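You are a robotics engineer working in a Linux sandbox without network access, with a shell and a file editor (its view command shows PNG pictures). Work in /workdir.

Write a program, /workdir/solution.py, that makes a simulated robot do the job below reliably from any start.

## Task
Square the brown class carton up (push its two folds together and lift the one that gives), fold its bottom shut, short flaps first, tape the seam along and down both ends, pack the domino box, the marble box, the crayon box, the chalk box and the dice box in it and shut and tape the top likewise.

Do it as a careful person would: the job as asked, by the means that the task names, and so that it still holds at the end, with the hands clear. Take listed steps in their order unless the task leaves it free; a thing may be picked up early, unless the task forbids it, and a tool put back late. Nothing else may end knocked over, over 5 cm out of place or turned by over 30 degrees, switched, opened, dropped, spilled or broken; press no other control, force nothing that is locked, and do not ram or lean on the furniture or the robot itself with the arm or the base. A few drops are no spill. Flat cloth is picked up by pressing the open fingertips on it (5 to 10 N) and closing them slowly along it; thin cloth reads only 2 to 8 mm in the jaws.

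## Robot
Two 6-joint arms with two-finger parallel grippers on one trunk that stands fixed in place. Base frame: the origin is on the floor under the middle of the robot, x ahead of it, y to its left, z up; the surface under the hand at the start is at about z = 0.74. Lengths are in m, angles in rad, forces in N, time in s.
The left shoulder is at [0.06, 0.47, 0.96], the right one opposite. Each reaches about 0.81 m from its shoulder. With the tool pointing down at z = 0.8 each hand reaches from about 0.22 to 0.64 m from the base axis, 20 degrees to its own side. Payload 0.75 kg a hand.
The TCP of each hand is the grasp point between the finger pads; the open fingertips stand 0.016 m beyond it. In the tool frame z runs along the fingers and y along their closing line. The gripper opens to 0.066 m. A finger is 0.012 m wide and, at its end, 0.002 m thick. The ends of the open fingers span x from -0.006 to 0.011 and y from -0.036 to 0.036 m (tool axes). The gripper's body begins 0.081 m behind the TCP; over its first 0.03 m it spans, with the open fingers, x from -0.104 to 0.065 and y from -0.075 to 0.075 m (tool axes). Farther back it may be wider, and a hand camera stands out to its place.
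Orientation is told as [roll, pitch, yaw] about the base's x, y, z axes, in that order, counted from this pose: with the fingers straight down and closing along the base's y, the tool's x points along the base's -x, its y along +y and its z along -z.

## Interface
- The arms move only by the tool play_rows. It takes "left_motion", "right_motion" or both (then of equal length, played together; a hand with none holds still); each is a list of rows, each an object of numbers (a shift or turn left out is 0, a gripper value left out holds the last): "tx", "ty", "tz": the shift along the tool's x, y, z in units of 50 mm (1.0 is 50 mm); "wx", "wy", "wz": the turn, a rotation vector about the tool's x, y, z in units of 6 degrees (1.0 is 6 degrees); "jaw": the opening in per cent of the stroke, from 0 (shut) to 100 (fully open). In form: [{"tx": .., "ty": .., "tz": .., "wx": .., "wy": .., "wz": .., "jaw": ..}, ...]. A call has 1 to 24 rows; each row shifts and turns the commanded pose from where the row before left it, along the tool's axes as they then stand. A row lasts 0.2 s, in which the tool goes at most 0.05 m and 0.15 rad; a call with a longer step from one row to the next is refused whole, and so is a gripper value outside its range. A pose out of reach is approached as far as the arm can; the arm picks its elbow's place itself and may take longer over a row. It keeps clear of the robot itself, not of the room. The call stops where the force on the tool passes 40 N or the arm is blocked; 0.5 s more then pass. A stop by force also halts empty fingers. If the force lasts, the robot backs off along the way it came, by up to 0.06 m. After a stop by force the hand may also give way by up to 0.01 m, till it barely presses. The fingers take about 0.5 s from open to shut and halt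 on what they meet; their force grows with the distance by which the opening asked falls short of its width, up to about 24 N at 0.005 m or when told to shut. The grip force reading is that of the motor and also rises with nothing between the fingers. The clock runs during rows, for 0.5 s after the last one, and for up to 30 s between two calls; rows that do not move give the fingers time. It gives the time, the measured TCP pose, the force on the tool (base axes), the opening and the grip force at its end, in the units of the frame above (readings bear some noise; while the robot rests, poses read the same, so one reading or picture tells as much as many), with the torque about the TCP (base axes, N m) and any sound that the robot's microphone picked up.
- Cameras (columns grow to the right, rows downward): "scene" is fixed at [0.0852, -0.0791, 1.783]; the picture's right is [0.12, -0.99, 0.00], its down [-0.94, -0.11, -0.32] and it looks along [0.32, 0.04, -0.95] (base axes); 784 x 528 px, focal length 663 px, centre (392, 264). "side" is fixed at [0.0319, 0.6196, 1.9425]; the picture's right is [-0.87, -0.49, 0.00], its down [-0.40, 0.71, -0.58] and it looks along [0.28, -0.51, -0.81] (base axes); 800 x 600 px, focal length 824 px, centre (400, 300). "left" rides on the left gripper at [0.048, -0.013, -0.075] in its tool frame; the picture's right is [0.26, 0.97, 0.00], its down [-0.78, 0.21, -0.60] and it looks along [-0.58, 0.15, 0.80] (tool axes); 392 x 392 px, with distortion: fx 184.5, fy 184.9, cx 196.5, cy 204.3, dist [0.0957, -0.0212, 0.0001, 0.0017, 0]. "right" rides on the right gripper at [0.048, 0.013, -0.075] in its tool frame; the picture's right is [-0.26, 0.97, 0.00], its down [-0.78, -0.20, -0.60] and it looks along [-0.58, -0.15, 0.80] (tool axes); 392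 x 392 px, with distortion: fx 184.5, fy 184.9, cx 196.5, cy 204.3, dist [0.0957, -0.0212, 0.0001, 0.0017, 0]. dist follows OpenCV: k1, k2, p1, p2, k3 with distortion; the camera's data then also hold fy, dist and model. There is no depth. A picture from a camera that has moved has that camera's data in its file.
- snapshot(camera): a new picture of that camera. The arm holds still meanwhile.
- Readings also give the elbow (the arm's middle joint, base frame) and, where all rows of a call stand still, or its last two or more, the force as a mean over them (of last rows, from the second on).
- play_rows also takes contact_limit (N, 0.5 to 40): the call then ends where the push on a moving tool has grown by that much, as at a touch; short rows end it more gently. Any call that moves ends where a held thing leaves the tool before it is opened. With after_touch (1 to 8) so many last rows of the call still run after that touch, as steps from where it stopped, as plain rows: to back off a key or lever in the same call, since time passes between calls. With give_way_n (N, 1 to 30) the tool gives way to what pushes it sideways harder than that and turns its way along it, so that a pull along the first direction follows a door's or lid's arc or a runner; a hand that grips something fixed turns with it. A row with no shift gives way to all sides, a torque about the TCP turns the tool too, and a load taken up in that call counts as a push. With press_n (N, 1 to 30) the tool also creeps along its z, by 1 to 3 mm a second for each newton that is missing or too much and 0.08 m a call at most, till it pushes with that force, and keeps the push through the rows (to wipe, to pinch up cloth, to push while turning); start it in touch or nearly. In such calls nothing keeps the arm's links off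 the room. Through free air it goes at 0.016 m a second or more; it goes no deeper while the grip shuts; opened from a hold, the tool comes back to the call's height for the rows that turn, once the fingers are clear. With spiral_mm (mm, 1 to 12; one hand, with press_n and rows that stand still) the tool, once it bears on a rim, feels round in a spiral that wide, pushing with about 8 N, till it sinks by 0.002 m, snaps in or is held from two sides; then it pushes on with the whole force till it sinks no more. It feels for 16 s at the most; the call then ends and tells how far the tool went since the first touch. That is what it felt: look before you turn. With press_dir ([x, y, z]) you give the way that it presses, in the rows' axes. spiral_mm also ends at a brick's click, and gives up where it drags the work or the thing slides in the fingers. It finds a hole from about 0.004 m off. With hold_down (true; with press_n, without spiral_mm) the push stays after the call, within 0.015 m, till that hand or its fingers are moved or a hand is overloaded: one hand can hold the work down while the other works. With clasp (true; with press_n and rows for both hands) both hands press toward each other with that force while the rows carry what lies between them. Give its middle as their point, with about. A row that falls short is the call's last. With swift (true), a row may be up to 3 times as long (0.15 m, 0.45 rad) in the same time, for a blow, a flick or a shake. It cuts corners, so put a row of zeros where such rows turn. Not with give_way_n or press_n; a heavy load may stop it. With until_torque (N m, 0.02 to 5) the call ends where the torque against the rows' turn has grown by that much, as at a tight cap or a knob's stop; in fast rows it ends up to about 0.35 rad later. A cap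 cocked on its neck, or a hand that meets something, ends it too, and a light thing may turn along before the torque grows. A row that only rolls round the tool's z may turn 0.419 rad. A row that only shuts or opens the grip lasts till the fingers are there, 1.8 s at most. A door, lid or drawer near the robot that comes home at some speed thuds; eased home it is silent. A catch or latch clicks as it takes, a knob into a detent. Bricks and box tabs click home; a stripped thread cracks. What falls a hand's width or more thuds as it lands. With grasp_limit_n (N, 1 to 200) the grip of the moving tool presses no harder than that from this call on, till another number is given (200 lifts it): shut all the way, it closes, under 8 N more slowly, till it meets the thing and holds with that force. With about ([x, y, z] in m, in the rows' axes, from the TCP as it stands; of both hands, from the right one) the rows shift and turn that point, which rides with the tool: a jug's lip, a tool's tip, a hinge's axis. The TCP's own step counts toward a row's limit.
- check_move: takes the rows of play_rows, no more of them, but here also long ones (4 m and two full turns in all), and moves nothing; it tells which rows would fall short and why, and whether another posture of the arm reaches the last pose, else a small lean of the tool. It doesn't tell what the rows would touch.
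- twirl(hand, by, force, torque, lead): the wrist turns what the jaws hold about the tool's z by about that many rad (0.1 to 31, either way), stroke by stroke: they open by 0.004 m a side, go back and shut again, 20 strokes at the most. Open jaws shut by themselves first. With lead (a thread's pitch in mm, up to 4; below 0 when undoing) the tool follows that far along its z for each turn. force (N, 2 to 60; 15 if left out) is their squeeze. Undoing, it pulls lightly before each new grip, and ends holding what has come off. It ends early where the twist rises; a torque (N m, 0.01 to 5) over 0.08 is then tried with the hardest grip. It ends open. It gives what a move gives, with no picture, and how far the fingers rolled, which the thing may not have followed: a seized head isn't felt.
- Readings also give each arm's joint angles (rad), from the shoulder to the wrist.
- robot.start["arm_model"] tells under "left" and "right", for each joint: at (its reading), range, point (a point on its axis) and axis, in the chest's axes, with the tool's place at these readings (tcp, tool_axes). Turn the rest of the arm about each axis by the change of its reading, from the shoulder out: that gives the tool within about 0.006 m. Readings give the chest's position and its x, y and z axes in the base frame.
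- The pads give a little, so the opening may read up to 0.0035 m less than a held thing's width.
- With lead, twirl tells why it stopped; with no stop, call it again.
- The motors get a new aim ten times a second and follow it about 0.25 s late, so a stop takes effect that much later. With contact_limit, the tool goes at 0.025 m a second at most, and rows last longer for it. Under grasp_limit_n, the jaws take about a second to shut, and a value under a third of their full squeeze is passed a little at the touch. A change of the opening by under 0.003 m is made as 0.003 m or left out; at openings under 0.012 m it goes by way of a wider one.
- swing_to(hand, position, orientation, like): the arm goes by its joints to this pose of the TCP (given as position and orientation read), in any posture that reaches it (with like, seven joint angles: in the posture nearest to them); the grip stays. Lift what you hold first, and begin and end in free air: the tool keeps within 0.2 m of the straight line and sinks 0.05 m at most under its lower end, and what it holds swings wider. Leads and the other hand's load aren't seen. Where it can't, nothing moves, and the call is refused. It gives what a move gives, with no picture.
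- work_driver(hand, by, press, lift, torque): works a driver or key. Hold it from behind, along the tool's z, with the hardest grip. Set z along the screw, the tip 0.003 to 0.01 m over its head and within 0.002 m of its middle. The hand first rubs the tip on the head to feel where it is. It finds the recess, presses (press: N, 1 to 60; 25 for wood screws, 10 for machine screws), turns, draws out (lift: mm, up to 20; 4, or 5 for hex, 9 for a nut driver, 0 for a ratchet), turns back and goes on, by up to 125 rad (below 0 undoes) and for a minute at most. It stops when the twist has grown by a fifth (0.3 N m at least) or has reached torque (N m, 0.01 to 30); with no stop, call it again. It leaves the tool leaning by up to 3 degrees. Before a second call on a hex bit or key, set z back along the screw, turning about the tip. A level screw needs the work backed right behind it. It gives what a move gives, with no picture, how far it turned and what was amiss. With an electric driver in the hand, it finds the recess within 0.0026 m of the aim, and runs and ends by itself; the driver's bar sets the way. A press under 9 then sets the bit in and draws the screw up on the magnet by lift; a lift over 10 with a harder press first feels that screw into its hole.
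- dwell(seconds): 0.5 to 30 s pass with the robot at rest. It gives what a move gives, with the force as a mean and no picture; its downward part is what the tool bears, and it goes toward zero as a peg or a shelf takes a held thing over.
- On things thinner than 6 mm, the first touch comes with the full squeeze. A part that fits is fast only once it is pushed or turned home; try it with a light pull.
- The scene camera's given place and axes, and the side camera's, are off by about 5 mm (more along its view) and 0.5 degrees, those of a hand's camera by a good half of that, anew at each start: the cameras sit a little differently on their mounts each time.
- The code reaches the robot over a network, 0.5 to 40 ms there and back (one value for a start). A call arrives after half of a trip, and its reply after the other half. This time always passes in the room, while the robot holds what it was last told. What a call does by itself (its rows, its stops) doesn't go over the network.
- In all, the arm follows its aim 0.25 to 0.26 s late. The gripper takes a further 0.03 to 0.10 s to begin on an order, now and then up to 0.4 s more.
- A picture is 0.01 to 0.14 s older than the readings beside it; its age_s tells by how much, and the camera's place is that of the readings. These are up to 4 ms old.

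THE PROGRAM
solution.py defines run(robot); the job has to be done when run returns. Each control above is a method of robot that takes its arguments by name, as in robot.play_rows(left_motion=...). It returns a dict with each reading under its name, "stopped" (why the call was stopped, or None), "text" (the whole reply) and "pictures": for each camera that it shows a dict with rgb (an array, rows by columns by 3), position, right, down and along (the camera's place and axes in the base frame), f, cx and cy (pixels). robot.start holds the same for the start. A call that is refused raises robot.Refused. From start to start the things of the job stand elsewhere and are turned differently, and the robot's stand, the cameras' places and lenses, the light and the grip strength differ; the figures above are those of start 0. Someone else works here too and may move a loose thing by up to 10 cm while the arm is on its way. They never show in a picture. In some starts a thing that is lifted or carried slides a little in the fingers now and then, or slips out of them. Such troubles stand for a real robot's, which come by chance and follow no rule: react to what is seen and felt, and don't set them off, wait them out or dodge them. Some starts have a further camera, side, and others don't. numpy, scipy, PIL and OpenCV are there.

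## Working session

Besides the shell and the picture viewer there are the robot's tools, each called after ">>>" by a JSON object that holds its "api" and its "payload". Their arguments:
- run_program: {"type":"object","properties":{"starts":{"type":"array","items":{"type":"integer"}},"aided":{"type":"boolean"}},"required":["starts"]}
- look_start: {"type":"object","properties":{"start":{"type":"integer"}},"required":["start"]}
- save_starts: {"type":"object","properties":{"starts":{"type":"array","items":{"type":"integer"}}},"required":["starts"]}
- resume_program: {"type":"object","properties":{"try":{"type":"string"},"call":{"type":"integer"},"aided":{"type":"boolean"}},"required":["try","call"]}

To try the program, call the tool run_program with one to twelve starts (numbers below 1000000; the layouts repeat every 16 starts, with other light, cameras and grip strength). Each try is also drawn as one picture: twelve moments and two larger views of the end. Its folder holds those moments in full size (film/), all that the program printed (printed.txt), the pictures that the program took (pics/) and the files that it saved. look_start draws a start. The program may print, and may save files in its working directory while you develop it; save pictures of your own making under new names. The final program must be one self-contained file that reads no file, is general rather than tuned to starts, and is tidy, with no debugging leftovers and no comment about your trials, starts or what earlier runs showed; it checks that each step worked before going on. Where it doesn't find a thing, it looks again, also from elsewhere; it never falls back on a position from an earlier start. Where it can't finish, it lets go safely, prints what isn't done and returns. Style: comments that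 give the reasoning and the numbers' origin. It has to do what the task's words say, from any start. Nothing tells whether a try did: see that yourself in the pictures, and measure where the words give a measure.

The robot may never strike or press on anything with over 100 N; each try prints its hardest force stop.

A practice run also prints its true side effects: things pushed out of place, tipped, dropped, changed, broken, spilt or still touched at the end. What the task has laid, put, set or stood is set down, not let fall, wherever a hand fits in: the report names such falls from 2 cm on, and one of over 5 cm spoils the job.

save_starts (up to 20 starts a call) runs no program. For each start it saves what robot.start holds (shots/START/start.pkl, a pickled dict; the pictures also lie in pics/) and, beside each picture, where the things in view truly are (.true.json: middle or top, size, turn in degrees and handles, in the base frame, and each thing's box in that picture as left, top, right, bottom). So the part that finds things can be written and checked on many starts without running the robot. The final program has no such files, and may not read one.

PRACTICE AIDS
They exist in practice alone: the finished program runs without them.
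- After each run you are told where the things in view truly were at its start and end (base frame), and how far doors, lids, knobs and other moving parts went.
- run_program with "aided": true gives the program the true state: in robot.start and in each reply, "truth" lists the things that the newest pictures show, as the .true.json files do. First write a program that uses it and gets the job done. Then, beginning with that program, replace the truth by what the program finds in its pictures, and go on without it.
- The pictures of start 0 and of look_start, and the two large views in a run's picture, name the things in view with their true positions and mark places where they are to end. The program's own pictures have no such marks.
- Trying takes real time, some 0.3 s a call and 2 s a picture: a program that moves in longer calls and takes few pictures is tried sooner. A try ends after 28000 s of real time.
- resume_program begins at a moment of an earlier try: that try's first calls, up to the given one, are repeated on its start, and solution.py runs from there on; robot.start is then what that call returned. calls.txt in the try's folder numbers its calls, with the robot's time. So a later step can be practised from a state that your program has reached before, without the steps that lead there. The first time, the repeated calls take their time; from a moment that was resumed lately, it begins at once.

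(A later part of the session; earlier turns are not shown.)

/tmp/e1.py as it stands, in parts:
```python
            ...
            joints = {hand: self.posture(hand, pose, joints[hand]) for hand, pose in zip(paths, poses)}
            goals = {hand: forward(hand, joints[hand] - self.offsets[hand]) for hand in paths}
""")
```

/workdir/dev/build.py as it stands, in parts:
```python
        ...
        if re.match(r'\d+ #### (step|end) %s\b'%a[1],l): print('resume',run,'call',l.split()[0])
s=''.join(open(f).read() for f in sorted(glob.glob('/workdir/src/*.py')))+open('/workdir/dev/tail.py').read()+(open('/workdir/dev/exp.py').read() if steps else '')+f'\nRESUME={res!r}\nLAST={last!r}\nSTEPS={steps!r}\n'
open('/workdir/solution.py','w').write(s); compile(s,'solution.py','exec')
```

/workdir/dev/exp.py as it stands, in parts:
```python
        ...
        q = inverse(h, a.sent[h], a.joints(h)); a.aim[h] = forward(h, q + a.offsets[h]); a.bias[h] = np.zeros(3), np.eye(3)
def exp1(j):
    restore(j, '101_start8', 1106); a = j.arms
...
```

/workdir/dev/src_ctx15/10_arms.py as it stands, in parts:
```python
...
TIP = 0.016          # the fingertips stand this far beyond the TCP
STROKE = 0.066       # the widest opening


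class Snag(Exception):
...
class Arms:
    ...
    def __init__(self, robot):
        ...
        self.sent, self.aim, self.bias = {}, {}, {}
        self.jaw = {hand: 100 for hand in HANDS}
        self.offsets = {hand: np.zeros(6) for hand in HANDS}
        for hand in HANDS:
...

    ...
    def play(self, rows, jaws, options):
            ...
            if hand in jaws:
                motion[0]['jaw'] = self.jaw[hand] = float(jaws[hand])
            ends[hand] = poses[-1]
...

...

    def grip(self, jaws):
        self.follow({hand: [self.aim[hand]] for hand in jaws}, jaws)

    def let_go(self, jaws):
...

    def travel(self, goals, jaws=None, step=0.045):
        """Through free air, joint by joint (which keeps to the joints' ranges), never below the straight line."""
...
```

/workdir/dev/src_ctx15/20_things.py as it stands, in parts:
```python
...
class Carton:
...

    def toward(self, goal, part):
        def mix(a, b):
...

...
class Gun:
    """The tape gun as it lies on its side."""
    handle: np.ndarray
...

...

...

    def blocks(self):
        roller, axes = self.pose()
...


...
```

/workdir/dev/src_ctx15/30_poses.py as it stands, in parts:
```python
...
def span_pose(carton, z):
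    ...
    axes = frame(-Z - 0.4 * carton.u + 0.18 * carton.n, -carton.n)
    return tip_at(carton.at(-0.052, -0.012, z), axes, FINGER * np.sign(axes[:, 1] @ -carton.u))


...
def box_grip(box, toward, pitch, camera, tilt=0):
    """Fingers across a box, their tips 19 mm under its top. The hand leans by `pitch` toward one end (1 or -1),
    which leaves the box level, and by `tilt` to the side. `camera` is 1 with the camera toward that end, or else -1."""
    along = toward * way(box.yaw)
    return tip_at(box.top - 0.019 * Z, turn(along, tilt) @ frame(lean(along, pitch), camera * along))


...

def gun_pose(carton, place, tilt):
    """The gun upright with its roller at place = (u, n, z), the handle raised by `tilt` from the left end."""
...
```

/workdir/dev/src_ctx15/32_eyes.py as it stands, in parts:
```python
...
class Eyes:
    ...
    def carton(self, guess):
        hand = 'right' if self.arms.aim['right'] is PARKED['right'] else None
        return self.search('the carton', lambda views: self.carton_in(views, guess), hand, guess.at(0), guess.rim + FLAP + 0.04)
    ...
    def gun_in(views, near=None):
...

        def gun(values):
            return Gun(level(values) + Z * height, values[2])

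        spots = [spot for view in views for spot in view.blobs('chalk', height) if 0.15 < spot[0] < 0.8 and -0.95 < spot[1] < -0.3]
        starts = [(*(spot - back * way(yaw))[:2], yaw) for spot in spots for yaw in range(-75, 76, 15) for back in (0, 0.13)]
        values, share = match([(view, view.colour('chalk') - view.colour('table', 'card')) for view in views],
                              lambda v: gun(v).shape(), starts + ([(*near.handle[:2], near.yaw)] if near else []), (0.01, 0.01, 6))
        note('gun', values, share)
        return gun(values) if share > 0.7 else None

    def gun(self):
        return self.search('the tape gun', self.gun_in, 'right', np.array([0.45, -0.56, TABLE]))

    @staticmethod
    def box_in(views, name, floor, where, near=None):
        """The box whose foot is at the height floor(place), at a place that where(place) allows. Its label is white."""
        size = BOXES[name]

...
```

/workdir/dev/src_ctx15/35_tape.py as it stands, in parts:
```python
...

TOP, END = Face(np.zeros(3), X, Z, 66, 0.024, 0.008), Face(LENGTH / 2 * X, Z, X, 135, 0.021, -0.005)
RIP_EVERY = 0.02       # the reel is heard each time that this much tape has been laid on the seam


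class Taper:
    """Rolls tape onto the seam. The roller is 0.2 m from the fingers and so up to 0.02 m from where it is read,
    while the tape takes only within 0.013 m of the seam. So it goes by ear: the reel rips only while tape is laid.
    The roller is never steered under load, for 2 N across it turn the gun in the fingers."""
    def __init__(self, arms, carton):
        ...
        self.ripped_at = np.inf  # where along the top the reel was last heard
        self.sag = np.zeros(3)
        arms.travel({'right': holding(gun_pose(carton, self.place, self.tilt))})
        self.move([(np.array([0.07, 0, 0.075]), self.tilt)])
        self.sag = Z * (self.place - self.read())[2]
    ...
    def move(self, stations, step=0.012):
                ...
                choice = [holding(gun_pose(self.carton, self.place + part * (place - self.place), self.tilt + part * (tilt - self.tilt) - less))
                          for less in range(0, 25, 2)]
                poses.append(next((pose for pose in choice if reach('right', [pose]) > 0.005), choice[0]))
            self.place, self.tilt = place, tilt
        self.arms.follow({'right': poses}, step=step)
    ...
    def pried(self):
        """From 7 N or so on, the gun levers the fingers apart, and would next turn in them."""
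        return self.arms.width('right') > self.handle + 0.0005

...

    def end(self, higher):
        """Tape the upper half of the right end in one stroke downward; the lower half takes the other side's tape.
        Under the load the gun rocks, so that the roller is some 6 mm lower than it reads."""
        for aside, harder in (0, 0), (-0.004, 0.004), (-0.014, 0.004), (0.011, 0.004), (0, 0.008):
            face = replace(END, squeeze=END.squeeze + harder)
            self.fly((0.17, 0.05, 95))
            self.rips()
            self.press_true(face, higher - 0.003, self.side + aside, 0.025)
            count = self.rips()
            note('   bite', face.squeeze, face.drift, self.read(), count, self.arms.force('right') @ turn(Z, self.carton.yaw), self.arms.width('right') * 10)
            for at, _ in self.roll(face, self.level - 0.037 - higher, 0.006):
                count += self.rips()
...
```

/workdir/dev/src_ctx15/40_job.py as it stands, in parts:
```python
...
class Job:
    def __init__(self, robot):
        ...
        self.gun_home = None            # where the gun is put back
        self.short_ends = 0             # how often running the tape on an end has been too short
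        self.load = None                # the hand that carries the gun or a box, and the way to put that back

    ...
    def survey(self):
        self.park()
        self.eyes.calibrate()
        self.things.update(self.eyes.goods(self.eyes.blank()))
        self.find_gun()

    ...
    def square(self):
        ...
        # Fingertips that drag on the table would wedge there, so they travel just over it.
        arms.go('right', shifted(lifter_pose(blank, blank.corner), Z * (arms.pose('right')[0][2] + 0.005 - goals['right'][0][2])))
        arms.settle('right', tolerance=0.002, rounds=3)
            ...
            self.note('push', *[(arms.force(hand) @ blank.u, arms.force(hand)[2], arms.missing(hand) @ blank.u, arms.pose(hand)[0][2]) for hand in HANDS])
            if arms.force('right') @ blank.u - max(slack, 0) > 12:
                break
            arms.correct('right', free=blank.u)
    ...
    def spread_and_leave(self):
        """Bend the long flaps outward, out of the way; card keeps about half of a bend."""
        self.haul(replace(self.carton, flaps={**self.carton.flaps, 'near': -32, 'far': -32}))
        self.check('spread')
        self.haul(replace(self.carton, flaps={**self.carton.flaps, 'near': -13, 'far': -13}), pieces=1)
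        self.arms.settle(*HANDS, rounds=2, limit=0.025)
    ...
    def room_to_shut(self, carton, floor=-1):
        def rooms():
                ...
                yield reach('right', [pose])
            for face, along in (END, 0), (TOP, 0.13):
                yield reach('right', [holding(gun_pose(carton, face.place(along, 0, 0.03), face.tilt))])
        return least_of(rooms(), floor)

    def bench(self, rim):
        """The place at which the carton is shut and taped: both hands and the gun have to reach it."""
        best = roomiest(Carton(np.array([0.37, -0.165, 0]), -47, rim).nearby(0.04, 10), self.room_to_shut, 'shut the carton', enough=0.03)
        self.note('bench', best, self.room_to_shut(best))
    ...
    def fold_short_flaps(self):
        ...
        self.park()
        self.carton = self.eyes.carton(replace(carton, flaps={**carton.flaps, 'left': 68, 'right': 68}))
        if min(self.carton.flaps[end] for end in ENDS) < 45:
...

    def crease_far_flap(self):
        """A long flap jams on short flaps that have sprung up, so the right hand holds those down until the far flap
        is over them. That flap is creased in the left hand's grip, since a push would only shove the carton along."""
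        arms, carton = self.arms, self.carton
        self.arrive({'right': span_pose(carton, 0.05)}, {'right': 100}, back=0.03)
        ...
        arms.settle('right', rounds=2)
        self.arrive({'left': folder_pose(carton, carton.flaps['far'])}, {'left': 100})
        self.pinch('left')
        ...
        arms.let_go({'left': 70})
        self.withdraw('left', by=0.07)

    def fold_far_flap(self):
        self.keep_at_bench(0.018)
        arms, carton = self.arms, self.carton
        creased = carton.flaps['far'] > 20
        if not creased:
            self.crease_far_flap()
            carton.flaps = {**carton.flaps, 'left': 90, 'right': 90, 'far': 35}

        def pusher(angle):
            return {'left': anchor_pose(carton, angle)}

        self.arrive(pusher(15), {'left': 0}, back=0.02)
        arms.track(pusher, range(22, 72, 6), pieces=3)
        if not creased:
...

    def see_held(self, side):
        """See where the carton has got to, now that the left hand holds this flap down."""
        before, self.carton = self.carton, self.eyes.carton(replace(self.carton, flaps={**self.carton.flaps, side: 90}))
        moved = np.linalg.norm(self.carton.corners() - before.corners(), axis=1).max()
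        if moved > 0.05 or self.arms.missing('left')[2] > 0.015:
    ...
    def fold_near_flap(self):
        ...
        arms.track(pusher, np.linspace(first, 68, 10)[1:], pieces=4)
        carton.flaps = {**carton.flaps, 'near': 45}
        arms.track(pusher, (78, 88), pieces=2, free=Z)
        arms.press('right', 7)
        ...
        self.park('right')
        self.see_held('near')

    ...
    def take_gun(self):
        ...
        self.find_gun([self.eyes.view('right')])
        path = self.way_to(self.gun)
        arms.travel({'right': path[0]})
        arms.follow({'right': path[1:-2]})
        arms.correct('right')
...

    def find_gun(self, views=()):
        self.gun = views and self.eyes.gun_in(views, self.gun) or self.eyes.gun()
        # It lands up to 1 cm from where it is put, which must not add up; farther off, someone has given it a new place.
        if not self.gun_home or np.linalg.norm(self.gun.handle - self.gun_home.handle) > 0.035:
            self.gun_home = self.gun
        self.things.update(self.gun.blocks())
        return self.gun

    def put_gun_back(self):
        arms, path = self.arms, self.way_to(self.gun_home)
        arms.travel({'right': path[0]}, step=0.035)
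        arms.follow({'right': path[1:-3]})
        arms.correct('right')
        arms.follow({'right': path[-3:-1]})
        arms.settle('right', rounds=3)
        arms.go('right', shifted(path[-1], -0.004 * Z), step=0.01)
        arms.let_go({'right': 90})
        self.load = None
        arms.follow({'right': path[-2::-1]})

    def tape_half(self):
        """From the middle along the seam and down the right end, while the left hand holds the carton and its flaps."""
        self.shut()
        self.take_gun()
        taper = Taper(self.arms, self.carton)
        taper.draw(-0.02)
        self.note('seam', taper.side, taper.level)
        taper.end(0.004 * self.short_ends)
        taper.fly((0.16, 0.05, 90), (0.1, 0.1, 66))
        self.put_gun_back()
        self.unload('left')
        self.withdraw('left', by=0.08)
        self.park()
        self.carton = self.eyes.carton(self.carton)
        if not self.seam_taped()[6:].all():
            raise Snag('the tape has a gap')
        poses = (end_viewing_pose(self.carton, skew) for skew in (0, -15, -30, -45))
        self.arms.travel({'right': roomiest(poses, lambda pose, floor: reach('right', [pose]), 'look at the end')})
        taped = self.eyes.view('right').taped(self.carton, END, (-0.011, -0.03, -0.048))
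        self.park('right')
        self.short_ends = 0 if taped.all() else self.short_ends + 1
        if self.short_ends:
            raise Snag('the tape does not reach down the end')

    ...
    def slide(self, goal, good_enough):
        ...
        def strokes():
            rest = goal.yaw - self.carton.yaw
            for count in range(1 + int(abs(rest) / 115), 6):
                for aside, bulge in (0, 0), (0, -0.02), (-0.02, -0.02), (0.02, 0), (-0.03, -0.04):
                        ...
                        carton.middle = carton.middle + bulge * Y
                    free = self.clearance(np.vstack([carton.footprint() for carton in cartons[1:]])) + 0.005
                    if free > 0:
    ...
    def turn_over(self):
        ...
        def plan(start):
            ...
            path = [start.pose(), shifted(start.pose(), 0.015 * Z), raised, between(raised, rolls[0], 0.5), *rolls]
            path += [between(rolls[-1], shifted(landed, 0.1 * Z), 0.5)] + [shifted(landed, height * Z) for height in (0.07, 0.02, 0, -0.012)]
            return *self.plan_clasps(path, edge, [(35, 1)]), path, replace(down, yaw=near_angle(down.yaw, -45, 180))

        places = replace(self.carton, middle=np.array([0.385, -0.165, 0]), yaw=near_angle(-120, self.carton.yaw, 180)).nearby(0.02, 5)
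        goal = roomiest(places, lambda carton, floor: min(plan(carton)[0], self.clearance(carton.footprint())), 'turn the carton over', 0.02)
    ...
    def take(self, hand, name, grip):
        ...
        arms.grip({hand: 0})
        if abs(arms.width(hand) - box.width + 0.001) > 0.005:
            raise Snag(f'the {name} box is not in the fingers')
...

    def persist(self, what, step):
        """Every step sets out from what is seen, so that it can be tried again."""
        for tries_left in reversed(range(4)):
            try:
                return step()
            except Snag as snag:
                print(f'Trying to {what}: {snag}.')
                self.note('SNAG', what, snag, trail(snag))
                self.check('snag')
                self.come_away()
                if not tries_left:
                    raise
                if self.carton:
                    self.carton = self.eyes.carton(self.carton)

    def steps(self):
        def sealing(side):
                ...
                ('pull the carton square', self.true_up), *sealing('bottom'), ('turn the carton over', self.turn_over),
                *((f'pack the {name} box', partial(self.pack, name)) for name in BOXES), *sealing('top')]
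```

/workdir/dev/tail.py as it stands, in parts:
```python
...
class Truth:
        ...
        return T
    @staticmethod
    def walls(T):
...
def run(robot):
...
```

```bash
cd /workdir; cat >> /tmp/e1.py <<'E'
sub("""            goals = {hand: forward(hand, joints[hand] - self.offsets[hand]) for hand in paths}
""","""            goals = {hand: forward(hand, np.clip(joints[hand] - self.offsets[hand], JOINT_LOW + 0.01, JOINT_HIGH - 0.01)) for hand in paths}
""")
swap("    def travel(self, goals, jaws=None, step=0.045):", None, '''    def glide(self, ways, jaws, step):
        """From one posture to another joint by joint, which keeps to the joints' ranges, never below the straight line."""
        count = int(np.ceil(max(np.abs(end - start).max() for start, end in ways.values()) / 0.11)) + 1
        paths = {hand: [] for hand in ways}
        for (hand, (start, end)), part in itertools.product(ways.items(), np.arange(1, count + 1) / count):
            pose = forward(hand, start + (end - start) * part)
            raised = shifted(pose, Z * max(0, between(forward(hand, start), forward(hand, end), part)[0][2] - pose[0][2]))
            paths[hand].append(raised if reach(hand, [raised]) > 0 else pose)
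        self.follow(paths, jaws, step)

    def swing(self, hand, joints):
        joints = joints - self.offsets[hand]
        position, axes = forward(hand, joints)
        self.call('swing_to', hand=hand, position=position.tolist(), like=np.insert(joints, 2, 0).tolist(),
                  orientation=Rotation.from_matrix(axes @ TOOL_DOWN).as_euler('xyz').tolist())
        self.sent[hand] = position, axes

    def travel(self, goals, jaws=None, step=0.045):
        """Through free air. Rows lose their way where the wrist is straight, so the arm swings across that."""
        ways = {}
        for hand, goal in goals.items():
            self.bias[hand], offsets = (np.zeros(3), np.eye(3)), self.offsets[hand]
            start, end = inverse(hand, self.sent[hand], self.joints(hand) - offsets), inverse(hand, goal)
            if end is None:
                raise Snag(f'the {hand} arm does not reach {goal[0].round(2)}')
            start = self.joints(hand) if start is None else start + offsets
            if (start - offsets)[4] * (end - offsets)[4] < 0:
                parts = (abs(start - offsets)[4] + np.array([-0.2, 0.2])) / abs(end - start)[4]
                before, beyond = start + np.outer(parts.clip(0, 1), end - start)
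                self.glide({hand: (start, before)}, jaws, step)
                self.swing(hand, start := beyond)
            ways[hand] = start, end
        self.glide(ways, jaws, step)
        self.aim.update(goals)
''')
sub('''    def grip(self, jaws):
        self.follow({hand: [self.aim[hand]] for hand in jaws}, jaws)
''','''    def grip(self, jaws, newtons=FULL_GRIP):
        options, self.squeeze = {'grasp_limit_n': newtons} if newtons != self.squeeze else {}, newtons
        self.follow({hand: [self.aim[hand]] for hand in jaws}, jaws, **options)
''')
sub("""        self.jaw = {hand: 100 for hand in HANDS}
""","""        self.squeeze = FULL_GRIP
""")
sub("motion[0]['jaw'] = self.jaw[hand] = float(jaws[hand])","motion[0]['jaw'] = float(jaws[hand])")
sub("""STROKE = 0.066       # the widest opening
""","""STROKE = 0.066       # the widest opening
FULL_GRIP = 200      # the grasp limit that means none
""")
# 3
sub("if abs(arms.width(hand) - box.width + 0.001) > 0.005:","if not -0.006 < arms.width(hand) - box.width < 0.009:      # the pads give, and a tilted hand reads more")
sub("""    along = toward * way(box.yaw)
    return tip_at(box.top - 0.019 * Z, turn""","""    along, depth = toward * way(box.yaw), min(0.019, box.height - 0.003 - FINGER * abs(sin(tilt)))
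    return tip_at(box.top - depth * Z, turn""")
sub("Fingers across a box, their tips 19 mm under its top. The hand","Fingers across a box, their tips up to 19 mm under its top. The hand")
# 4
sub("""            rest = goal.yaw - self.carton.yaw
""","""            rest, slack = goal.yaw - self.carton.yaw, 0.005 - min(0, self.clearance(self.carton.footprint()))
""")
sub("for carton in cartons[1:]])) + 0.005","for carton in cartons[1:]])) + slack")
# 5
sub("for height in (0.07, 0.02, 0, -0.012)]","for height in (0.07, 0.02, 0.003)]")
sub("""        places = replace(self.carton, middle=np.array([0.385, -0.165, 0])""","""        if self.carton.rim == RIM_ON_BOTTOM:
            return      # the last try has set it down after all
        places = replace(self.carton, middle=np.array([0.385, -0.165, 0])""")
# 6
sub("""            for face, along in (END, 0), (TOP, 0.13):
                yield reach('right', [holding(gun_pose(carton, face.place(along, 0, 0.03), face.tilt))])
""","""            yield gun_room(carton, TOP, 0.13)
            yield gun_room(carton, END, 0) - 0.05       # the carton may turn by 10 degrees while it is shut
""")
sub("Carton(np.array([0.37, -0.165, 0]), -47, rim).nearby(0.04, 10), self.room_to_shut, 'shut the carton', enough=0.03)",
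    "Carton(np.array([0.36, -0.162, 0]), -52, rim).nearby(0.04, 10), self.room_to_shut, 'shut the carton', enough=0.022)")
sub("""RIP_EVERY = 0.02       # the reel is heard each time that this much tape has been laid on the seam
""","""RIP_EVERY = 0.02       # the reel is heard each time that this much tape has been laid on the seam


def gun_room(carton, face, along):
    return reach('right', [holding(gun_pose(carton, face.place(along, 0, 0.03), min(face.tilt, 135)))])
""")
sub("""        self.shut()
        self.take_gun()
""","""        self.ready_gun()
        self.shut()
        if gun_room(self.carton, END, 0) < 0.02:
            raise Snag('the end of the carton has got out of the gun\\'s reach')
        self.take_gun()
""")
# 7
sub("Face(LENGTH / 2 * X, Z, X, 135, 0.021, -0.005)","Face(LENGTH / 2 * X, Z, X, 144, 0.023, -0.005)")
sub("""                          for less in range(0, 25, 2)]
                poses.append(next((pose for pose in choice if reach('right', [pose]) > 0.005), choice[0]))
""","""                          for less in range(0, 31, 2)]
                poses.append(roomiest(choice, lambda pose, floor: reach('right', [pose]), 'move the gun', 0.03 if tilt > 90 else 0.005, -np.inf))
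""")
sub("""        self.sag = np.zeros(3)
""","""        self.sag = np.zeros(3)
        self.give = 0.0005       # by how much the gun may lever the fingers apart
""")
sub("self.handle + 0.0005","self.handle + self.give")
sub("""    def end(self, higher):""","""    def end(self, start, stop):""")
sub("""        for aside, harder in (0, 0), (-0.004, 0.004), (-0.014, 0.004), (0.011, 0.004), (0, 0.008):
            face = replace(END, squeeze=END.squeeze + harder)
""","""        for aside, harder in (-0.002, 0), (-0.004, 0.004), (-0.014, 0.004), (0.011, 0.004), (0, 0.007):
            face, self.give = replace(END, squeeze=END.squeeze + harder), 0.0012 if harder else 0.0005
""")
sub("self.press_true(face, higher - 0.003, self.side + aside, 0.025)","self.press_true(face, start, self.side + aside, 0.025)")
sub("self.roll(face, self.level - 0.037 - higher, 0.006)","self.roll(face, self.level + stop, 0.006)")
sub("""        self.short_ends = 0             # how often running the tape on an end has been too short
""","""        self.stroke = np.array([0.001, -0.04])      # from and to which height the roller goes down an end
""")
sub("taper.end(0.004 * self.short_ends)","taper.end(*self.stroke)")
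sub("""        self.short_ends = 0 if taped.all() else self.short_ends + 1
        if self.short_ends:
""","""        if not taped.all():
            self.stroke = np.clip(self.stroke + (0.007, -0.006) * ~taped[::2], -0.052, 0.015)
""")
# 9
sub("arms.pose('right')[0][2] + 0.005 - goals['right'][0][2]","arms.pose('right')[0][2] + 0.0035 - goals['right'][0][2]")
sub("""            if arms.force('right') @ blank.u - max(slack, 0) > 12:
""","""            if arms.force('right')[2] > 9:
                raise Snag('the fingers have climbed onto the fold')
            if arms.force('right') @ blank.u - max(slack, 0) > 12:
""")
# 10
sub("""        carton.flaps = {**carton.flaps, 'near': 45}
""","""        if carton.flaps['near'] <= 20 and arms.force('right')[2] < 3.5:      # an uncreased flap pushes back with 5 N or more
            raise Snag('the near flap is not under the finger')
        carton.flaps = {**carton.flaps, 'near': 45}
""")
swap("    def see_held(self, side):","        moved = np.linalg",'''    def see_held(self, *sides):
        """See where the carton has got to, now that the left hand holds these flaps down. Let go, they would rise to 50."""
        before = self.carton
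        self.carton = self.eyes.carton(before.folded(90, *sides)).folded(50, *sides)
''')
sub("self.see_held('near')","self.see_held(*SIDES)")
sub("""    def toward(self, goal, part):""","""    def folded(self, angle, *walls):
        return replace(self, flaps={**self.flaps, **dict.fromkeys(walls, angle)})

    def toward(self, goal, part):""")
sub("self.haul(replace(self.carton, flaps={**self.carton.flaps, 'near': -32, 'far': -32}))","self.haul(self.carton.folded(-32, *SIDES))")
sub("self.haul(replace(self.carton, flaps={**self.carton.flaps, 'near': -13, 'far': -13}), pieces=1)","self.haul(self.carton.folded(-13, *SIDES), pieces=1)")
sub("self.eyes.carton(replace(carton, flaps={**carton.flaps, 'left': 68, 'right': 68}))","self.eyes.carton(carton.folded(68, *ENDS))")
sub("        carton.flaps = {**carton.flaps, 'near': 45}\n","        self.carton = carton.folded(45, 'near')\n")
sub("""        self.park()
        self.carton = self.eyes.carton(self.carton)
        if not self.seam_taped()[6:].all():""","""        self.park()
        self.find_gun()
        self.carton = self.eyes.carton(self.carton)
        if not self.seam_taped()[6:].all():""")
sub("""        taper.draw(-0.02)
""","""        taper.draw(-0.02)
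        self.carton = self.carton.folded(90, *SIDES)
""")
sub("hand = 'right' if self.arms.aim['right'] is PARKED['right'] else None","hand = 'right' if all(self.arms.aim[each] is PARKED[each] for each in HANDS) else None")
# 11
swap("    def crease_far_flap(self):","        self.arrive({'left': folder_pose",'''    def crease_far_flap(self):
        """The far flap is creased in the left hand's grip, since a push would only shove the carton along."""
        arms, carton = self.arms, self.carton
''')
sub("""        self.withdraw('left', by=0.07)
""","""        self.carton = carton.folded(90, *ENDS).folded(35, 'far')
        self.withdraw('left', by=0.07)
""")
swap("    def fold_far_flap(self):","        def pusher(angle):\n            return {'left': anchor",'''    def fold_far_flap(self):
        """A long flap jams on short flaps that have sprung up, so the right hand holds those down until it is over them."""
        self.keep_at_bench(0.018)
        arms, carton = self.arms, self.carton
        over = carton.flaps['far'] > 45
        if not over:
            self.arrive({'right': span_pose(carton, 0.05)}, {'right': 100}, back=0.03)
            arms.go('right', span_pose(carton, -0.011), step=0.012)
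            arms.settle('right', rounds=2)
        if carton.flaps['far'] <= 20:
            self.crease_far_flap()

''')
sub("""        if not creased:
            arms.yield_up('right')""","""        if np.linalg.norm(arms.missing('left')) > 0.024:
            raise Snag('the far flap jams')
        if not over:
            arms.yield_up('right')""")
sub("carton.at(-0.052, -0.012, z)","carton.at(-0.058, -0.012, z)")
# 12
swap("    def persist(self, what, step):","    def steps(self):",'''    def persist(self, what, step):
        """Every step sets out from what is seen, so that it can be tried again. Returns whether it has been done."""
        for attempt in range(6):
            try:
                if attempt and self.carton:
                    self.carton = self.eyes.carton(self.carton)
                step()
                return True
            except (Snag, ValueError, cv2.error) as snag:       # a picture that shows too little makes a fit fail
                print(f'Trying to {what}: {snag}.')
                self.note('SNAG', what, snag, trail(snag))
                self.check('snag')
                self.come_away()
        return False

''')
sub("""for name in BOXES), *sealing('top')]
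""","""for name in BOXES), *sealing('top'),
                ('put the tape gun back', self.return_gun)]


def run(robot):
    job = Job(robot)
    steps = job.steps()
    while steps and job.persist(*steps[0]):
        del steps[0]
    print('Not done: ' + '; '.join(what for what, _ in steps) + '.' if steps else 'The carton is packed and taped.')
""")
sub("        try: step[1]() if STEPS else job.persist(*step)\n","        try:\n            if STEPS: step[1]()\n            elif not job.persist(*step): raise Snag('given up')\n")
# 8
swap('''    """The tape gun as it lies on its side."""''',"    def blocks(self):",'''    """The tape gun as it lies on its side: with the reel up (1), or after a fall perhaps with the reel down (-1)."""
    handle: np.ndarray
    yaw: float
    side: int = 1

    def pose(self):
        axes = turn(Z, self.yaw) * (1, self.side, self.side)
        return self.handle - axes @ GUN_HANDLE, axes

    def shape(self):
        """Its blue parts: the handle and the reel's hub, of which the frame on the other side leaves a third in view."""
        roller, axes = self.pose()
        hub = roller + axes @ GUN_REEL + Z * 0.027 + 0.037 * (CIRCLE if self.side > 0 else CIRCLE[1:6]) @ axes.T
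        return [cuboid(self.handle + 0.005 * axes[:, 0], self.yaw, (0.13, 0.022, 0.028)), hub]

    def near(self, other, distance, angle):
        return (self.side == other.side and np.linalg.norm(self.handle - other.handle) < distance
                and abs(near_angle(self.yaw - other.yaw, 0)) < angle)

''')
sub('''def gun_pose(carton, place, tilt):''','''def tail_pose(gun, camera, pitch, slope):
    """Fingers on the tail of the gun, which turns between them as it is lifted to this slope. Up to 50 degrees its head
    slides on the table, and then it stays. The hand leans by `pitch` at first, and then so that the head hangs forward."""
    along, length = way(gun.yaw), 0.288
    point = level(gun.handle) + along * (length * max(0, cos(50) - cos(slope)) - 0.04)
    height = TABLE + GUN_THICK / 2 * cos(slope) + length * sin(slope)
    return point + height * Z, frame(lean(-along, np.interp(slope, (0, 90), (pitch, 25))), camera * gun.side * along)


def gun_pose(carton, place, tilt):''')
swap("        def gun(values):\n            return Gun(","    @staticmethod\n    def box_in(",'''        def gun(values):
            return Gun(level(values) + Z * height, values[2], side)

        spots = [spot for view in views for spot in view.blobs('chalk', height) if 0.15 < spot[0] < 0.85 and -0.95 < spot[1] < -0.28]
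        starts = [(*(spot - back * way(yaw))[:2], yaw) for spot in spots for yaw in range(-180, 180, 15) for back in (0, 0.13)]
        sights = [(view, view.colour('chalk') - view.colour('table', 'card')) for view in views]
        for side in 1, -1:
            values, share = match(sights, lambda v: gun(v).shape(), starts + ([(*near.handle[:2], near.yaw)] if near else []), (0.01, 0.01, 6))
            note('gun', side, values, share)
            if share > 0.7 and max(np.divide(*view.cover(evidence > 0, gun(values).shape()[1:])) for view, evidence in sights) > 0.4:
                return gun(values)
        return None

    def gun(self):
        return self.search('the tape gun', self.gun_in, 'right', np.array([0.42, -0.54, TABLE]))

''')
sub("""        path = self.way_to(self.gun)
        arms.go('right', path[-1], step=0.015)
""","""        path, self.gun = self.way_to(self.gun), None
        arms.go('right', path[-1], step=0.015)
""")
swap("    def find_gun(self, views=()):","        arms.travel({'right': path[0]}, step=0.035)",'''    def find_gun(self, views=()):
        """If it is far from where it was last seen and has not been touched since, someone has given it a new place."""
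        last, home = self.gun, self.gun_home
        gun = self.gun = views and self.eyes.gun_in(views, last) or self.eyes.gun()
        if not home:
            self.gun_home = gun
        elif last and not gun.near(last, 0.025, 15):
            self.gun_home = Gun(home.handle + gun.handle - last.handle, home.yaw + gun.yaw - last.yaw)
        self.things.update(gun.blocks())
        return gun

    def room_behind(self, gun, floor=None):
        """Between the deck and the hand that takes the gun; the robot guards its body by the joints' readings."""
        pose = holding(gun.pose())
        joints = inverse('right', pose)
        poses = [pose] if joints is None else [pose, forward('right', joints - self.arms.offsets['right'])]
        return min(BOUNDS['deck'].distance(hand_points(each, STROKE)) for each in poses)

    def gun_rest(self):
        """Where the gun is kept meanwhile: in its own place, or as far ahead of that as the hand needs."""
        home = self.gun_home
        places = (replace(home, handle=home.handle + ahead * way(home.yaw)) for ahead in np.arange(0, 0.14, 0.005))
        return roomiest(places, self.room_behind, 'keep the gun', enough=0.018)

    def plan_lay_gun(self, gun, goal):
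        """The hand's ways up and down. The gun is dragged if it lies nearly right, and else hung up to be turned."""
        slopes = (0, 2) if gun.near(goal, 0.12, 20) else range(0, 91, 10)

        def arc(place, camera):
            paths = ([tail_pose(place, camera, pitch, slope) for slope in slopes] for pitch in (0, 15, -15, 30, -30))
            return roomiest(paths, room, 'lay the gun down', 0.015, -np.inf)

        def room(path, floor=None):
            return min(reach('right', [backed(path[0], 0.05)] + path), self.clearance(hand_points(path[0], STROKE), ['beyond', 'gun', 'reel']),
                       self.carton.block().distance(hand_points(path[0], STROKE)))

        return roomiest(((arc(gun, camera), arc(goal, camera)) for camera in (1, -1)), lambda arcs, floor: min(map(room, arcs)),
                        'lay the gun down', 0.015, -0.01)

    def lay_gun(self, goal):
        arms = self.arms
        for back in 0.12, 0.05:
            up, down = self.plan_lay_gun(self.gun, goal)
            arms.travel({'right': self.clear_of('right', up[0], back)}, {'right': 100})
            arms.settle('right', rounds=2)
            self.gun = self.eyes.gun_in([self.eyes.view('right')], self.gun) or self.gun
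        (up, down), self.gun = self.plan_lay_gun(self.gun, goal), None
        arms.go('right', up[0], step=0.015)
        arms.settle('right', rounds=2)
        arms.grip({'right': 0}, 10)       # enough for its weight, and little enough to let it swing
        if not 0.017 < arms.width('right') < 0.028:
            raise Snag('the handle of the gun is not in the fingers')
        free = 0.03 * Z * (len(up) > 2)

        def lay():
            arms.travel({'right': shifted(down[-1], free)}, step=0.02)
            arms.wait(3)
            arms.track(lambda index: {'right': down[int(index)]}, range(len(down))[::-1], pieces=2, limit=0.02)
            arms.let_go({'right': 100})
            self.load = None
            self.withdraw('right')

        self.load = 'right', lay
        arms.follow({'right': up[1:] + [shifted(up[-1], free)]}, step=0.015)
        lay()
        self.park('right')

    def bring_gun(self, goal, good_enough):
        for _ in range(3):
            if good_enough(self.find_gun()):
                return
            self.note('lay gun', self.gun, goal())
            self.lay_gun(goal())
        raise Snag('the gun does not lie right')

    def ready_gun(self):
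        """A gun that has fallen, or lies too near the deck, is first laid where it can be taken."""
        self.bring_gun(self.gun_rest, lambda gun: gun.near(self.gun_rest(), 0.08, 30) and self.room_behind(gun) > 0.008)

    def return_gun(self):
        self.bring_gun(lambda: self.gun_home, lambda gun: gun.near(self.gun_home, 0.03, 20))

    def put_gun_back(self):
        arms, path = self.arms, self.way_to(self.gun_rest())
''')
sub("arms.go('right', shifted(path[-1], -0.004 * Z), step=0.01)","arms.go('right', shifted(path[-1], 0.002 * Z), step=0.01)")
E
python3 /tmp/e1.py && python3 dev/build.py && grep -n "\.jaw\b" src/*.py dev/tail.py; cat > /tmp/t1.py <<'E'
exec(open('/workdir/dev/off.py').read())
class A: offsets={h:np.zeros(6) for h in HANDS}
for s in range(16):
    j=job(s); j.arms=A; j.gun_home=j.gun
    t=time.time(); b=j.bench(RIM_ON_FLAPS); b2=j.bench(RIM_ON_BOTTOM)
    r=j.gun_rest()
    print(s,b.middle[:2],b.yaw,'%.3f %.3f'%(j.room_to_shut(b),gun_room(b,END,0)),'|',b2.middle[:2],b2.yaw,'%.3f %.3f'%(j.room_to_shut(b2),gun_room(b2,END,0)),'| behind %.3f shift %.3f'%(j.room_behind(j.gun),np.linalg.norm(r.handle-j.gun.handle)),'%.1fs'%(time.time()-t))
E
python3 /tmp/t1.py
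```

```text
0 [ 0.36  -0.162] -52 0.025 0.092 | [ 0.37  -0.162] -47 0.025 0.075 | behind 0.037 shift 0.000 0.1s
1 [ 0.36  -0.162] -52 0.025 0.092 | [ 0.37  -0.162] -47 0.025 0.075 | behind 0.151 shift 0.000 0.0s
2 [ 0.36  -0.162] -52 0.025 0.092 | [ 0.37  -0.162] -47 0.025 0.075 | behind 0.112 shift 0.000 0.1s
3 [ 0.36  -0.162] -52 0.025 0.092 | [ 0.37  -0.162] -47 0.025 0.075 | behind 0.068 shift 0.000 0.0s
4 [ 0.36  -0.162] -52 0.025 0.092 | [ 0.37  -0.162] -47 0.025 0.075 | behind 0.094 shift 0.000 0.0s
5 [ 0.36  -0.162] -52 0.025 0.092 | [ 0.37  -0.162] -47 0.025 0.075 | behind 0.069 shift 0.000 0.0s
6 [ 0.36  -0.162] -52 0.025 0.092 | [ 0.37  -0.162] -47 0.025 0.075 | behind 0.116 shift 0.000 0.0s
7 [ 0.36  -0.162] -52 0.025 0.092 | [ 0.37  -0.162] -47 0.025 0.075 | behind 0.082 shift 0.000 0.0s
8 [ 0.36  -0.162] -52 0.025 0.092 | [ 0.37  -0.162] -47 0.025 0.075 | behind 0.119 shift 0.000 0.1s
9 [ 0.36  -0.162] -52 0.025 0.092 | [ 0.37  -0.162] -47 0.025 0.075 | behind 0.028 shift 0.000 0.1s
10 [ 0.36  -0.162] -52 0.025 0.092 | [ 0.37  -0.162] -47 0.025 0.075 | behind 0.072 shift 0.000 0.0s
11 [ 0.36  -0.162] -52 0.025 0.092 | [ 0.37  -0.162] -47 0.025 0.075 | behind 0.085 shift 0.000 0.0s
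12 [ 0.36  -0.182] -52 0.024 0.087 | [ 0.36  -0.192] -52 0.024 0.108 | behind 0.073 shift 0.000 0.1s
13 [ 0.36  -0.162] -52 0.025 0.092 | [ 0.37  -0.162] -47 0.025 0.075 | behind 0.134 shift 0.000 0.0s
14 [ 0.36  -0.162] -52 0.025 0.092 | [ 0.37  -0.162] -47 0.025 0.075 | behind -0.004 shift 0.025 0.1s
15 [ 0.36  -0.162] -52 0.025 0.092 | [ 0.37  -0.162] -47 0.025 0.075 | behind 0.023 shift 0.000 0.1s
```

```bash
cd /workdir; cat > /tmp/t2.py <<'E'
exec(open('/workdir/dev/off.py').read())
j=job(0)
for rim in RIM_ON_FLAPS,RIM_ON_BOTTOM:
  for m,yaw in ((0.36,-0.162),-52),((0.37,-0.162),-52),((0.37,-0.172),-52),((0.37,-0.162),-47),((0.36,-0.162),-57),((0.37,-0.16),-40),((0.38,-0.17),-40):
    c=Carton(np.array([*m,0]),yaw,rim)
    r=[j.clearance(c.footprint())+0.008,reach('left',[folder_pose(c,a) for a in range(-12,59,14)],0)]+[reach('left',[p]) for p in (straddle_pose(c),anchor_pose(c,90),end_pusher_pose(c,'left',115))]+[reach('right',[p]) for p in (end_pusher_pose(c,'right',-15),span_pose(c,0.06))]+[gun_room(c,TOP,0.13),gun_room(c,END,0)]
    print('%.2f'%rim,m,yaw,np.array(r),[round(reach('right',[holding(gun_pose(c,END.place(0,0,0.0),t))]),3) for t in (135,144)], [round(reach('right',[holding(gun_pose(c,np.array(p),t))]),3) for p,t in (((0.17,0.01,0.06),95),((0.17,0.01,0.06),75),((0.175,0.01,-0.005),112))])
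E
python3 /tmp/t2.py
```

```text
0.93 (0.36, -0.162) -52 [0.025 0.035 0.043 0.05  0.066 0.104 0.168 0.139 0.092] [np.float64(0.113), np.float64(0.106)] [np.float64(0.095), np.float64(0.122), np.float64(0.111)]
0.93 (0.37, -0.162) -52 [0.035 0.033 0.043 0.043 0.067 0.096 0.161 0.137 0.083] [np.float64(0.104), np.float64(0.096)] [np.float64(0.088), np.float64(0.116), np.float64(0.103)]
0.93 (0.37, -0.172) -52 [0.035 0.03  0.047 0.036 0.073 0.099 0.166 0.134 0.081] [np.float64(0.102), np.float64(0.094)] [np.float64(0.089), np.float64(0.119), np.float64(0.102)]
0.93 (0.37, -0.162) -47 [0.032 0.042 0.058 0.057 0.076 0.083 0.157 0.127 0.053] [np.float64(0.075), np.float64(0.066)] [np.float64(0.071), np.float64(0.108), np.float64(0.078)]
0.93 (0.36, -0.162) -57 [0.029 0.029 0.03  0.035 0.058 0.116 0.172 0.151 0.122] [np.float64(0.143), np.float64(0.137)] [np.float64(0.11), np.float64(0.129), np.float64(0.135)]
0.93 (0.37, -0.16) -40 [0.029 0.071 0.084 0.075 0.066 0.066 0.15  0.117 0.013] [np.float64(0.036), np.float64(0.024)] [np.float64(0.048), np.float64(0.094), np.float64(0.045)]
0.93 (0.38, -0.17) -40 [0.039 0.067 0.085 0.061 0.054 0.062 0.148 0.116 0.002] [np.float64(0.026), np.float64(0.013)] [np.float64(0.042), np.float64(0.091), np.float64(0.036)]
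0.85 (0.36, -0.162) -52 [0.025 0.079 0.011 0.06  0.032 0.137 0.134 0.092 0.115] [np.float64(0.138), np.float64(0.122)] [np.float64(0.132), np.float64(0.09), np.float64(0.15)]
0.85 (0.37, -0.162) -52 [0.035 0.077 0.01  0.054 0.032 0.128 0.137 0.09  0.106] [np.float64(0.128), np.float64(0.112)] [np.float64(0.133), np.float64(0.09), np.float64(0.141)]
0.85 (0.37, -0.172) -52 [0.035 0.073 0.014 0.046 0.038 0.132 0.137 0.087 0.103] [np.float64(0.126), np.float64(0.11)] [np.float64(0.136), np.float64(0.09), np.float64(0.14)]
0.85 (0.37, -0.162) -47 [0.032 0.082 0.029 0.068 0.046 0.115 0.146 0.077 0.075] [np.float64(0.098), np.float64(0.081)] [np.float64(0.123), np.float64(0.091), np.float64(0.115)]
0.85 (0.36, -0.162) -57 [ 0.029  0.072 -0.006  0.045  0.021  0.15   0.125  0.107  0.147] [np.float64(0.169), np.float64(0.142)] [np.float64(0.121), np.float64(0.093), np.float64(0.14)]
0.85 (0.37, -0.16) -40 [0.029 0.082 0.056 0.076 0.068 0.097 0.158 0.065 0.033] [np.float64(0.057), np.float64(0.038)] [np.float64(0.097), np.float64(0.096), np.float64(0.079)]
0.85 (0.38, -0.17) -40 [0.039 0.076 0.059 0.072 0.064 0.092 0.162 0.063 0.022] [np.float64(0.046), np.float64(0.027)] [np.float64(0.09), np.float64(0.098), np.float64(0.069)]
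```

```bash
cd /workdir; python3 - <<'E'
s=open('dev/exp.py').read()
s=s[:s.index('def exp1')]+'''def exp1(j, run, call):
    restore(j, run, call); j.gun = None; j.carton = j.carton.folded(90, *ENDS, *SIDES); j.come_away(); j.carton = j.eyes.carton(j.carton)
    j.persist('gun', j.ready_gun)
'''
open('dev/exp.py','w').write(s)
E
grep -n 'held thing left' runs/105_start11/log.txt runs/105_start15/log.txt | cut -c1-120; python3 dev/build.py 105_start15 4 -s "exp1(j,'105_start15',533)"
```

```text
runs/105_start11/log.txt:606:423   !! stopped in row 18 (right hand): the held thing left the tool; the commanded pose i
runs/105_start11/log.txt:608:423 SNAG tape the other half of the bottom stopped in row 18 (right hand): the held thing l
runs/105_start15/log.txt:753:533   !! stopped in row 17 (right hand): the held thing left the tool; the commanded pose i
runs/105_start15/log.txt:755:533 SNAG shut the bottom and tape one half of it stopped in row 17 (right hand): the held t
resume 105_start15 call 243
```

>>> {"api": "resume_program", "payload": {"try": "105_start15", "call": 533, "aided": true}}

```text
start 15: the program ran to its end; ended at 1033 s after 64 calls; force stops 2, the hardest at 40 N; side effects: none; picture: runs/106_start15/film.png
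truly, at the start (base frame, m): domino box middle [0.48, 0.326, 0.767], turned 138.0 degrees; brown class carton inside top [0.398, -0.085, 0.828], turned -98.0 degrees; marble box middle [0.592, 0.252, 0.768], turned 131.0 degrees; crayon box middle [0.471, 0.133, 0.763], turned 133.0 degrees; chalk box middle [0.41, 0.255, 0.762], turned 140.0 degrees; dice box middle [0.53, 0.195, 0.765], turned 137.0 degrees; brown class carton left bottom flap middle [0.358, -0.044, 0.749], turned to 0.0 degrees (shut 90.0, open 0.0); brown class carton front bottom flap middle [0.349, -0.078, 0.742], turned to 0.0 degrees (shut 90.0, open 0.0); goods board middle [0.482, 0.24, 0.744], turned 45.0 degrees; brown class carton back bottom flap middle [0.325, -0.246, 0.752], turned to 0.0 degrees (shut 90.0, open 0.0); brown class carton left wall middle [0.447, -0.057, 0.749], turned to 2.0 degrees (shut 90.0, open 0.0); brown class carton right bottom flap middle [0.323, -0.282, 0.745], turned to -0.0 degrees (shut 90.0, open 0.0); brown class carton back wall middle [0.417, -0.26, 0.752], turned to 178.0 degrees (shut 90.0, open 0.0); brown class carton left top flap middle [0.536, -0.07, 0.749], turned to 0.0 degrees (shut 90.0, open 0.0); brown class carton right wall middle [0.412, -0.295, 0.745], turned to 2.0 degrees (shut 90.0, open 0.0); brown class carton front top flap middle [0.535, -0.105, 0.742], turned to 0.0 degrees (shut 90.0, open 0.0)
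truly, at the end (base frame, m): brown class carton middle [0.31, -0.211, 0.876], turned -44.0 degrees; domino box middle [0.48, 0.33, 0.767], turned 139.0 degrees; brown class carton inside top [0.37, -0.148, 0.921], turned -44.0 degrees; marble box middle [0.593, 0.257, 0.768], turned 132.0 degrees; crayon box middle [0.48, 0.156, 0.763], turned 152.0 degrees; chalk box middle [0.411, 0.258, 0.762], turned 141.0 degrees; dice box middle [0.531, 0.199, 0.765], turned 138.0 degrees; blue tape gun middle [0.432, -0.581, 0.769], turned -34.0 degrees
truly, parts that move: brown class carton left bottom flap turns from 90 (shut) to 0 (open) degrees: 0 at the start, -5 to 126 on the way, 89.9 at the end; brown class carton front bottom flap turns from 90 (shut) to 0 (open) degrees: 0 at the start, -23.9 to 90.3 on the way, 90.1 at the end; brown class carton back bottom flap turns from 90 (shut) to 0 (open) degrees: 0 at the start, -27.9 to 90.3 on the way, 90.1 at the end; brown class carton left wall turns from 90 (shut) to 0 (open) degrees: 2 at the start, 2 to 135 on the way, 87.8 at the end; brown class carton right bottom flap turns from 90 (shut) to 0 (open) degrees: -0 at the start, -3.3 to 118.8 on the way, 89.9 at the end; brown class carton back wall turns from 90 (shut) to 0 (open) degrees: 178 at the start, 45 to 178 on the way, 92.2 at the end; brown class carton left top flap turns from 90 (shut) to 0 (open) degrees: 0 at the start, -1 to 0 on the way, -0.7 at the end; brown class carton right wall turns from 90 (shut) to 0 (open) degrees: 2 at the start, 2 to 135 on the way, 87.8 at the end
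Trying to gun: stopped in row 11 (right hand): the held thing left the tool; the commanded pose is now the measured one.
While coming away: stopped in row 10 (right hand): the held thing left the tool; the commanded pose is now the measured one.
```

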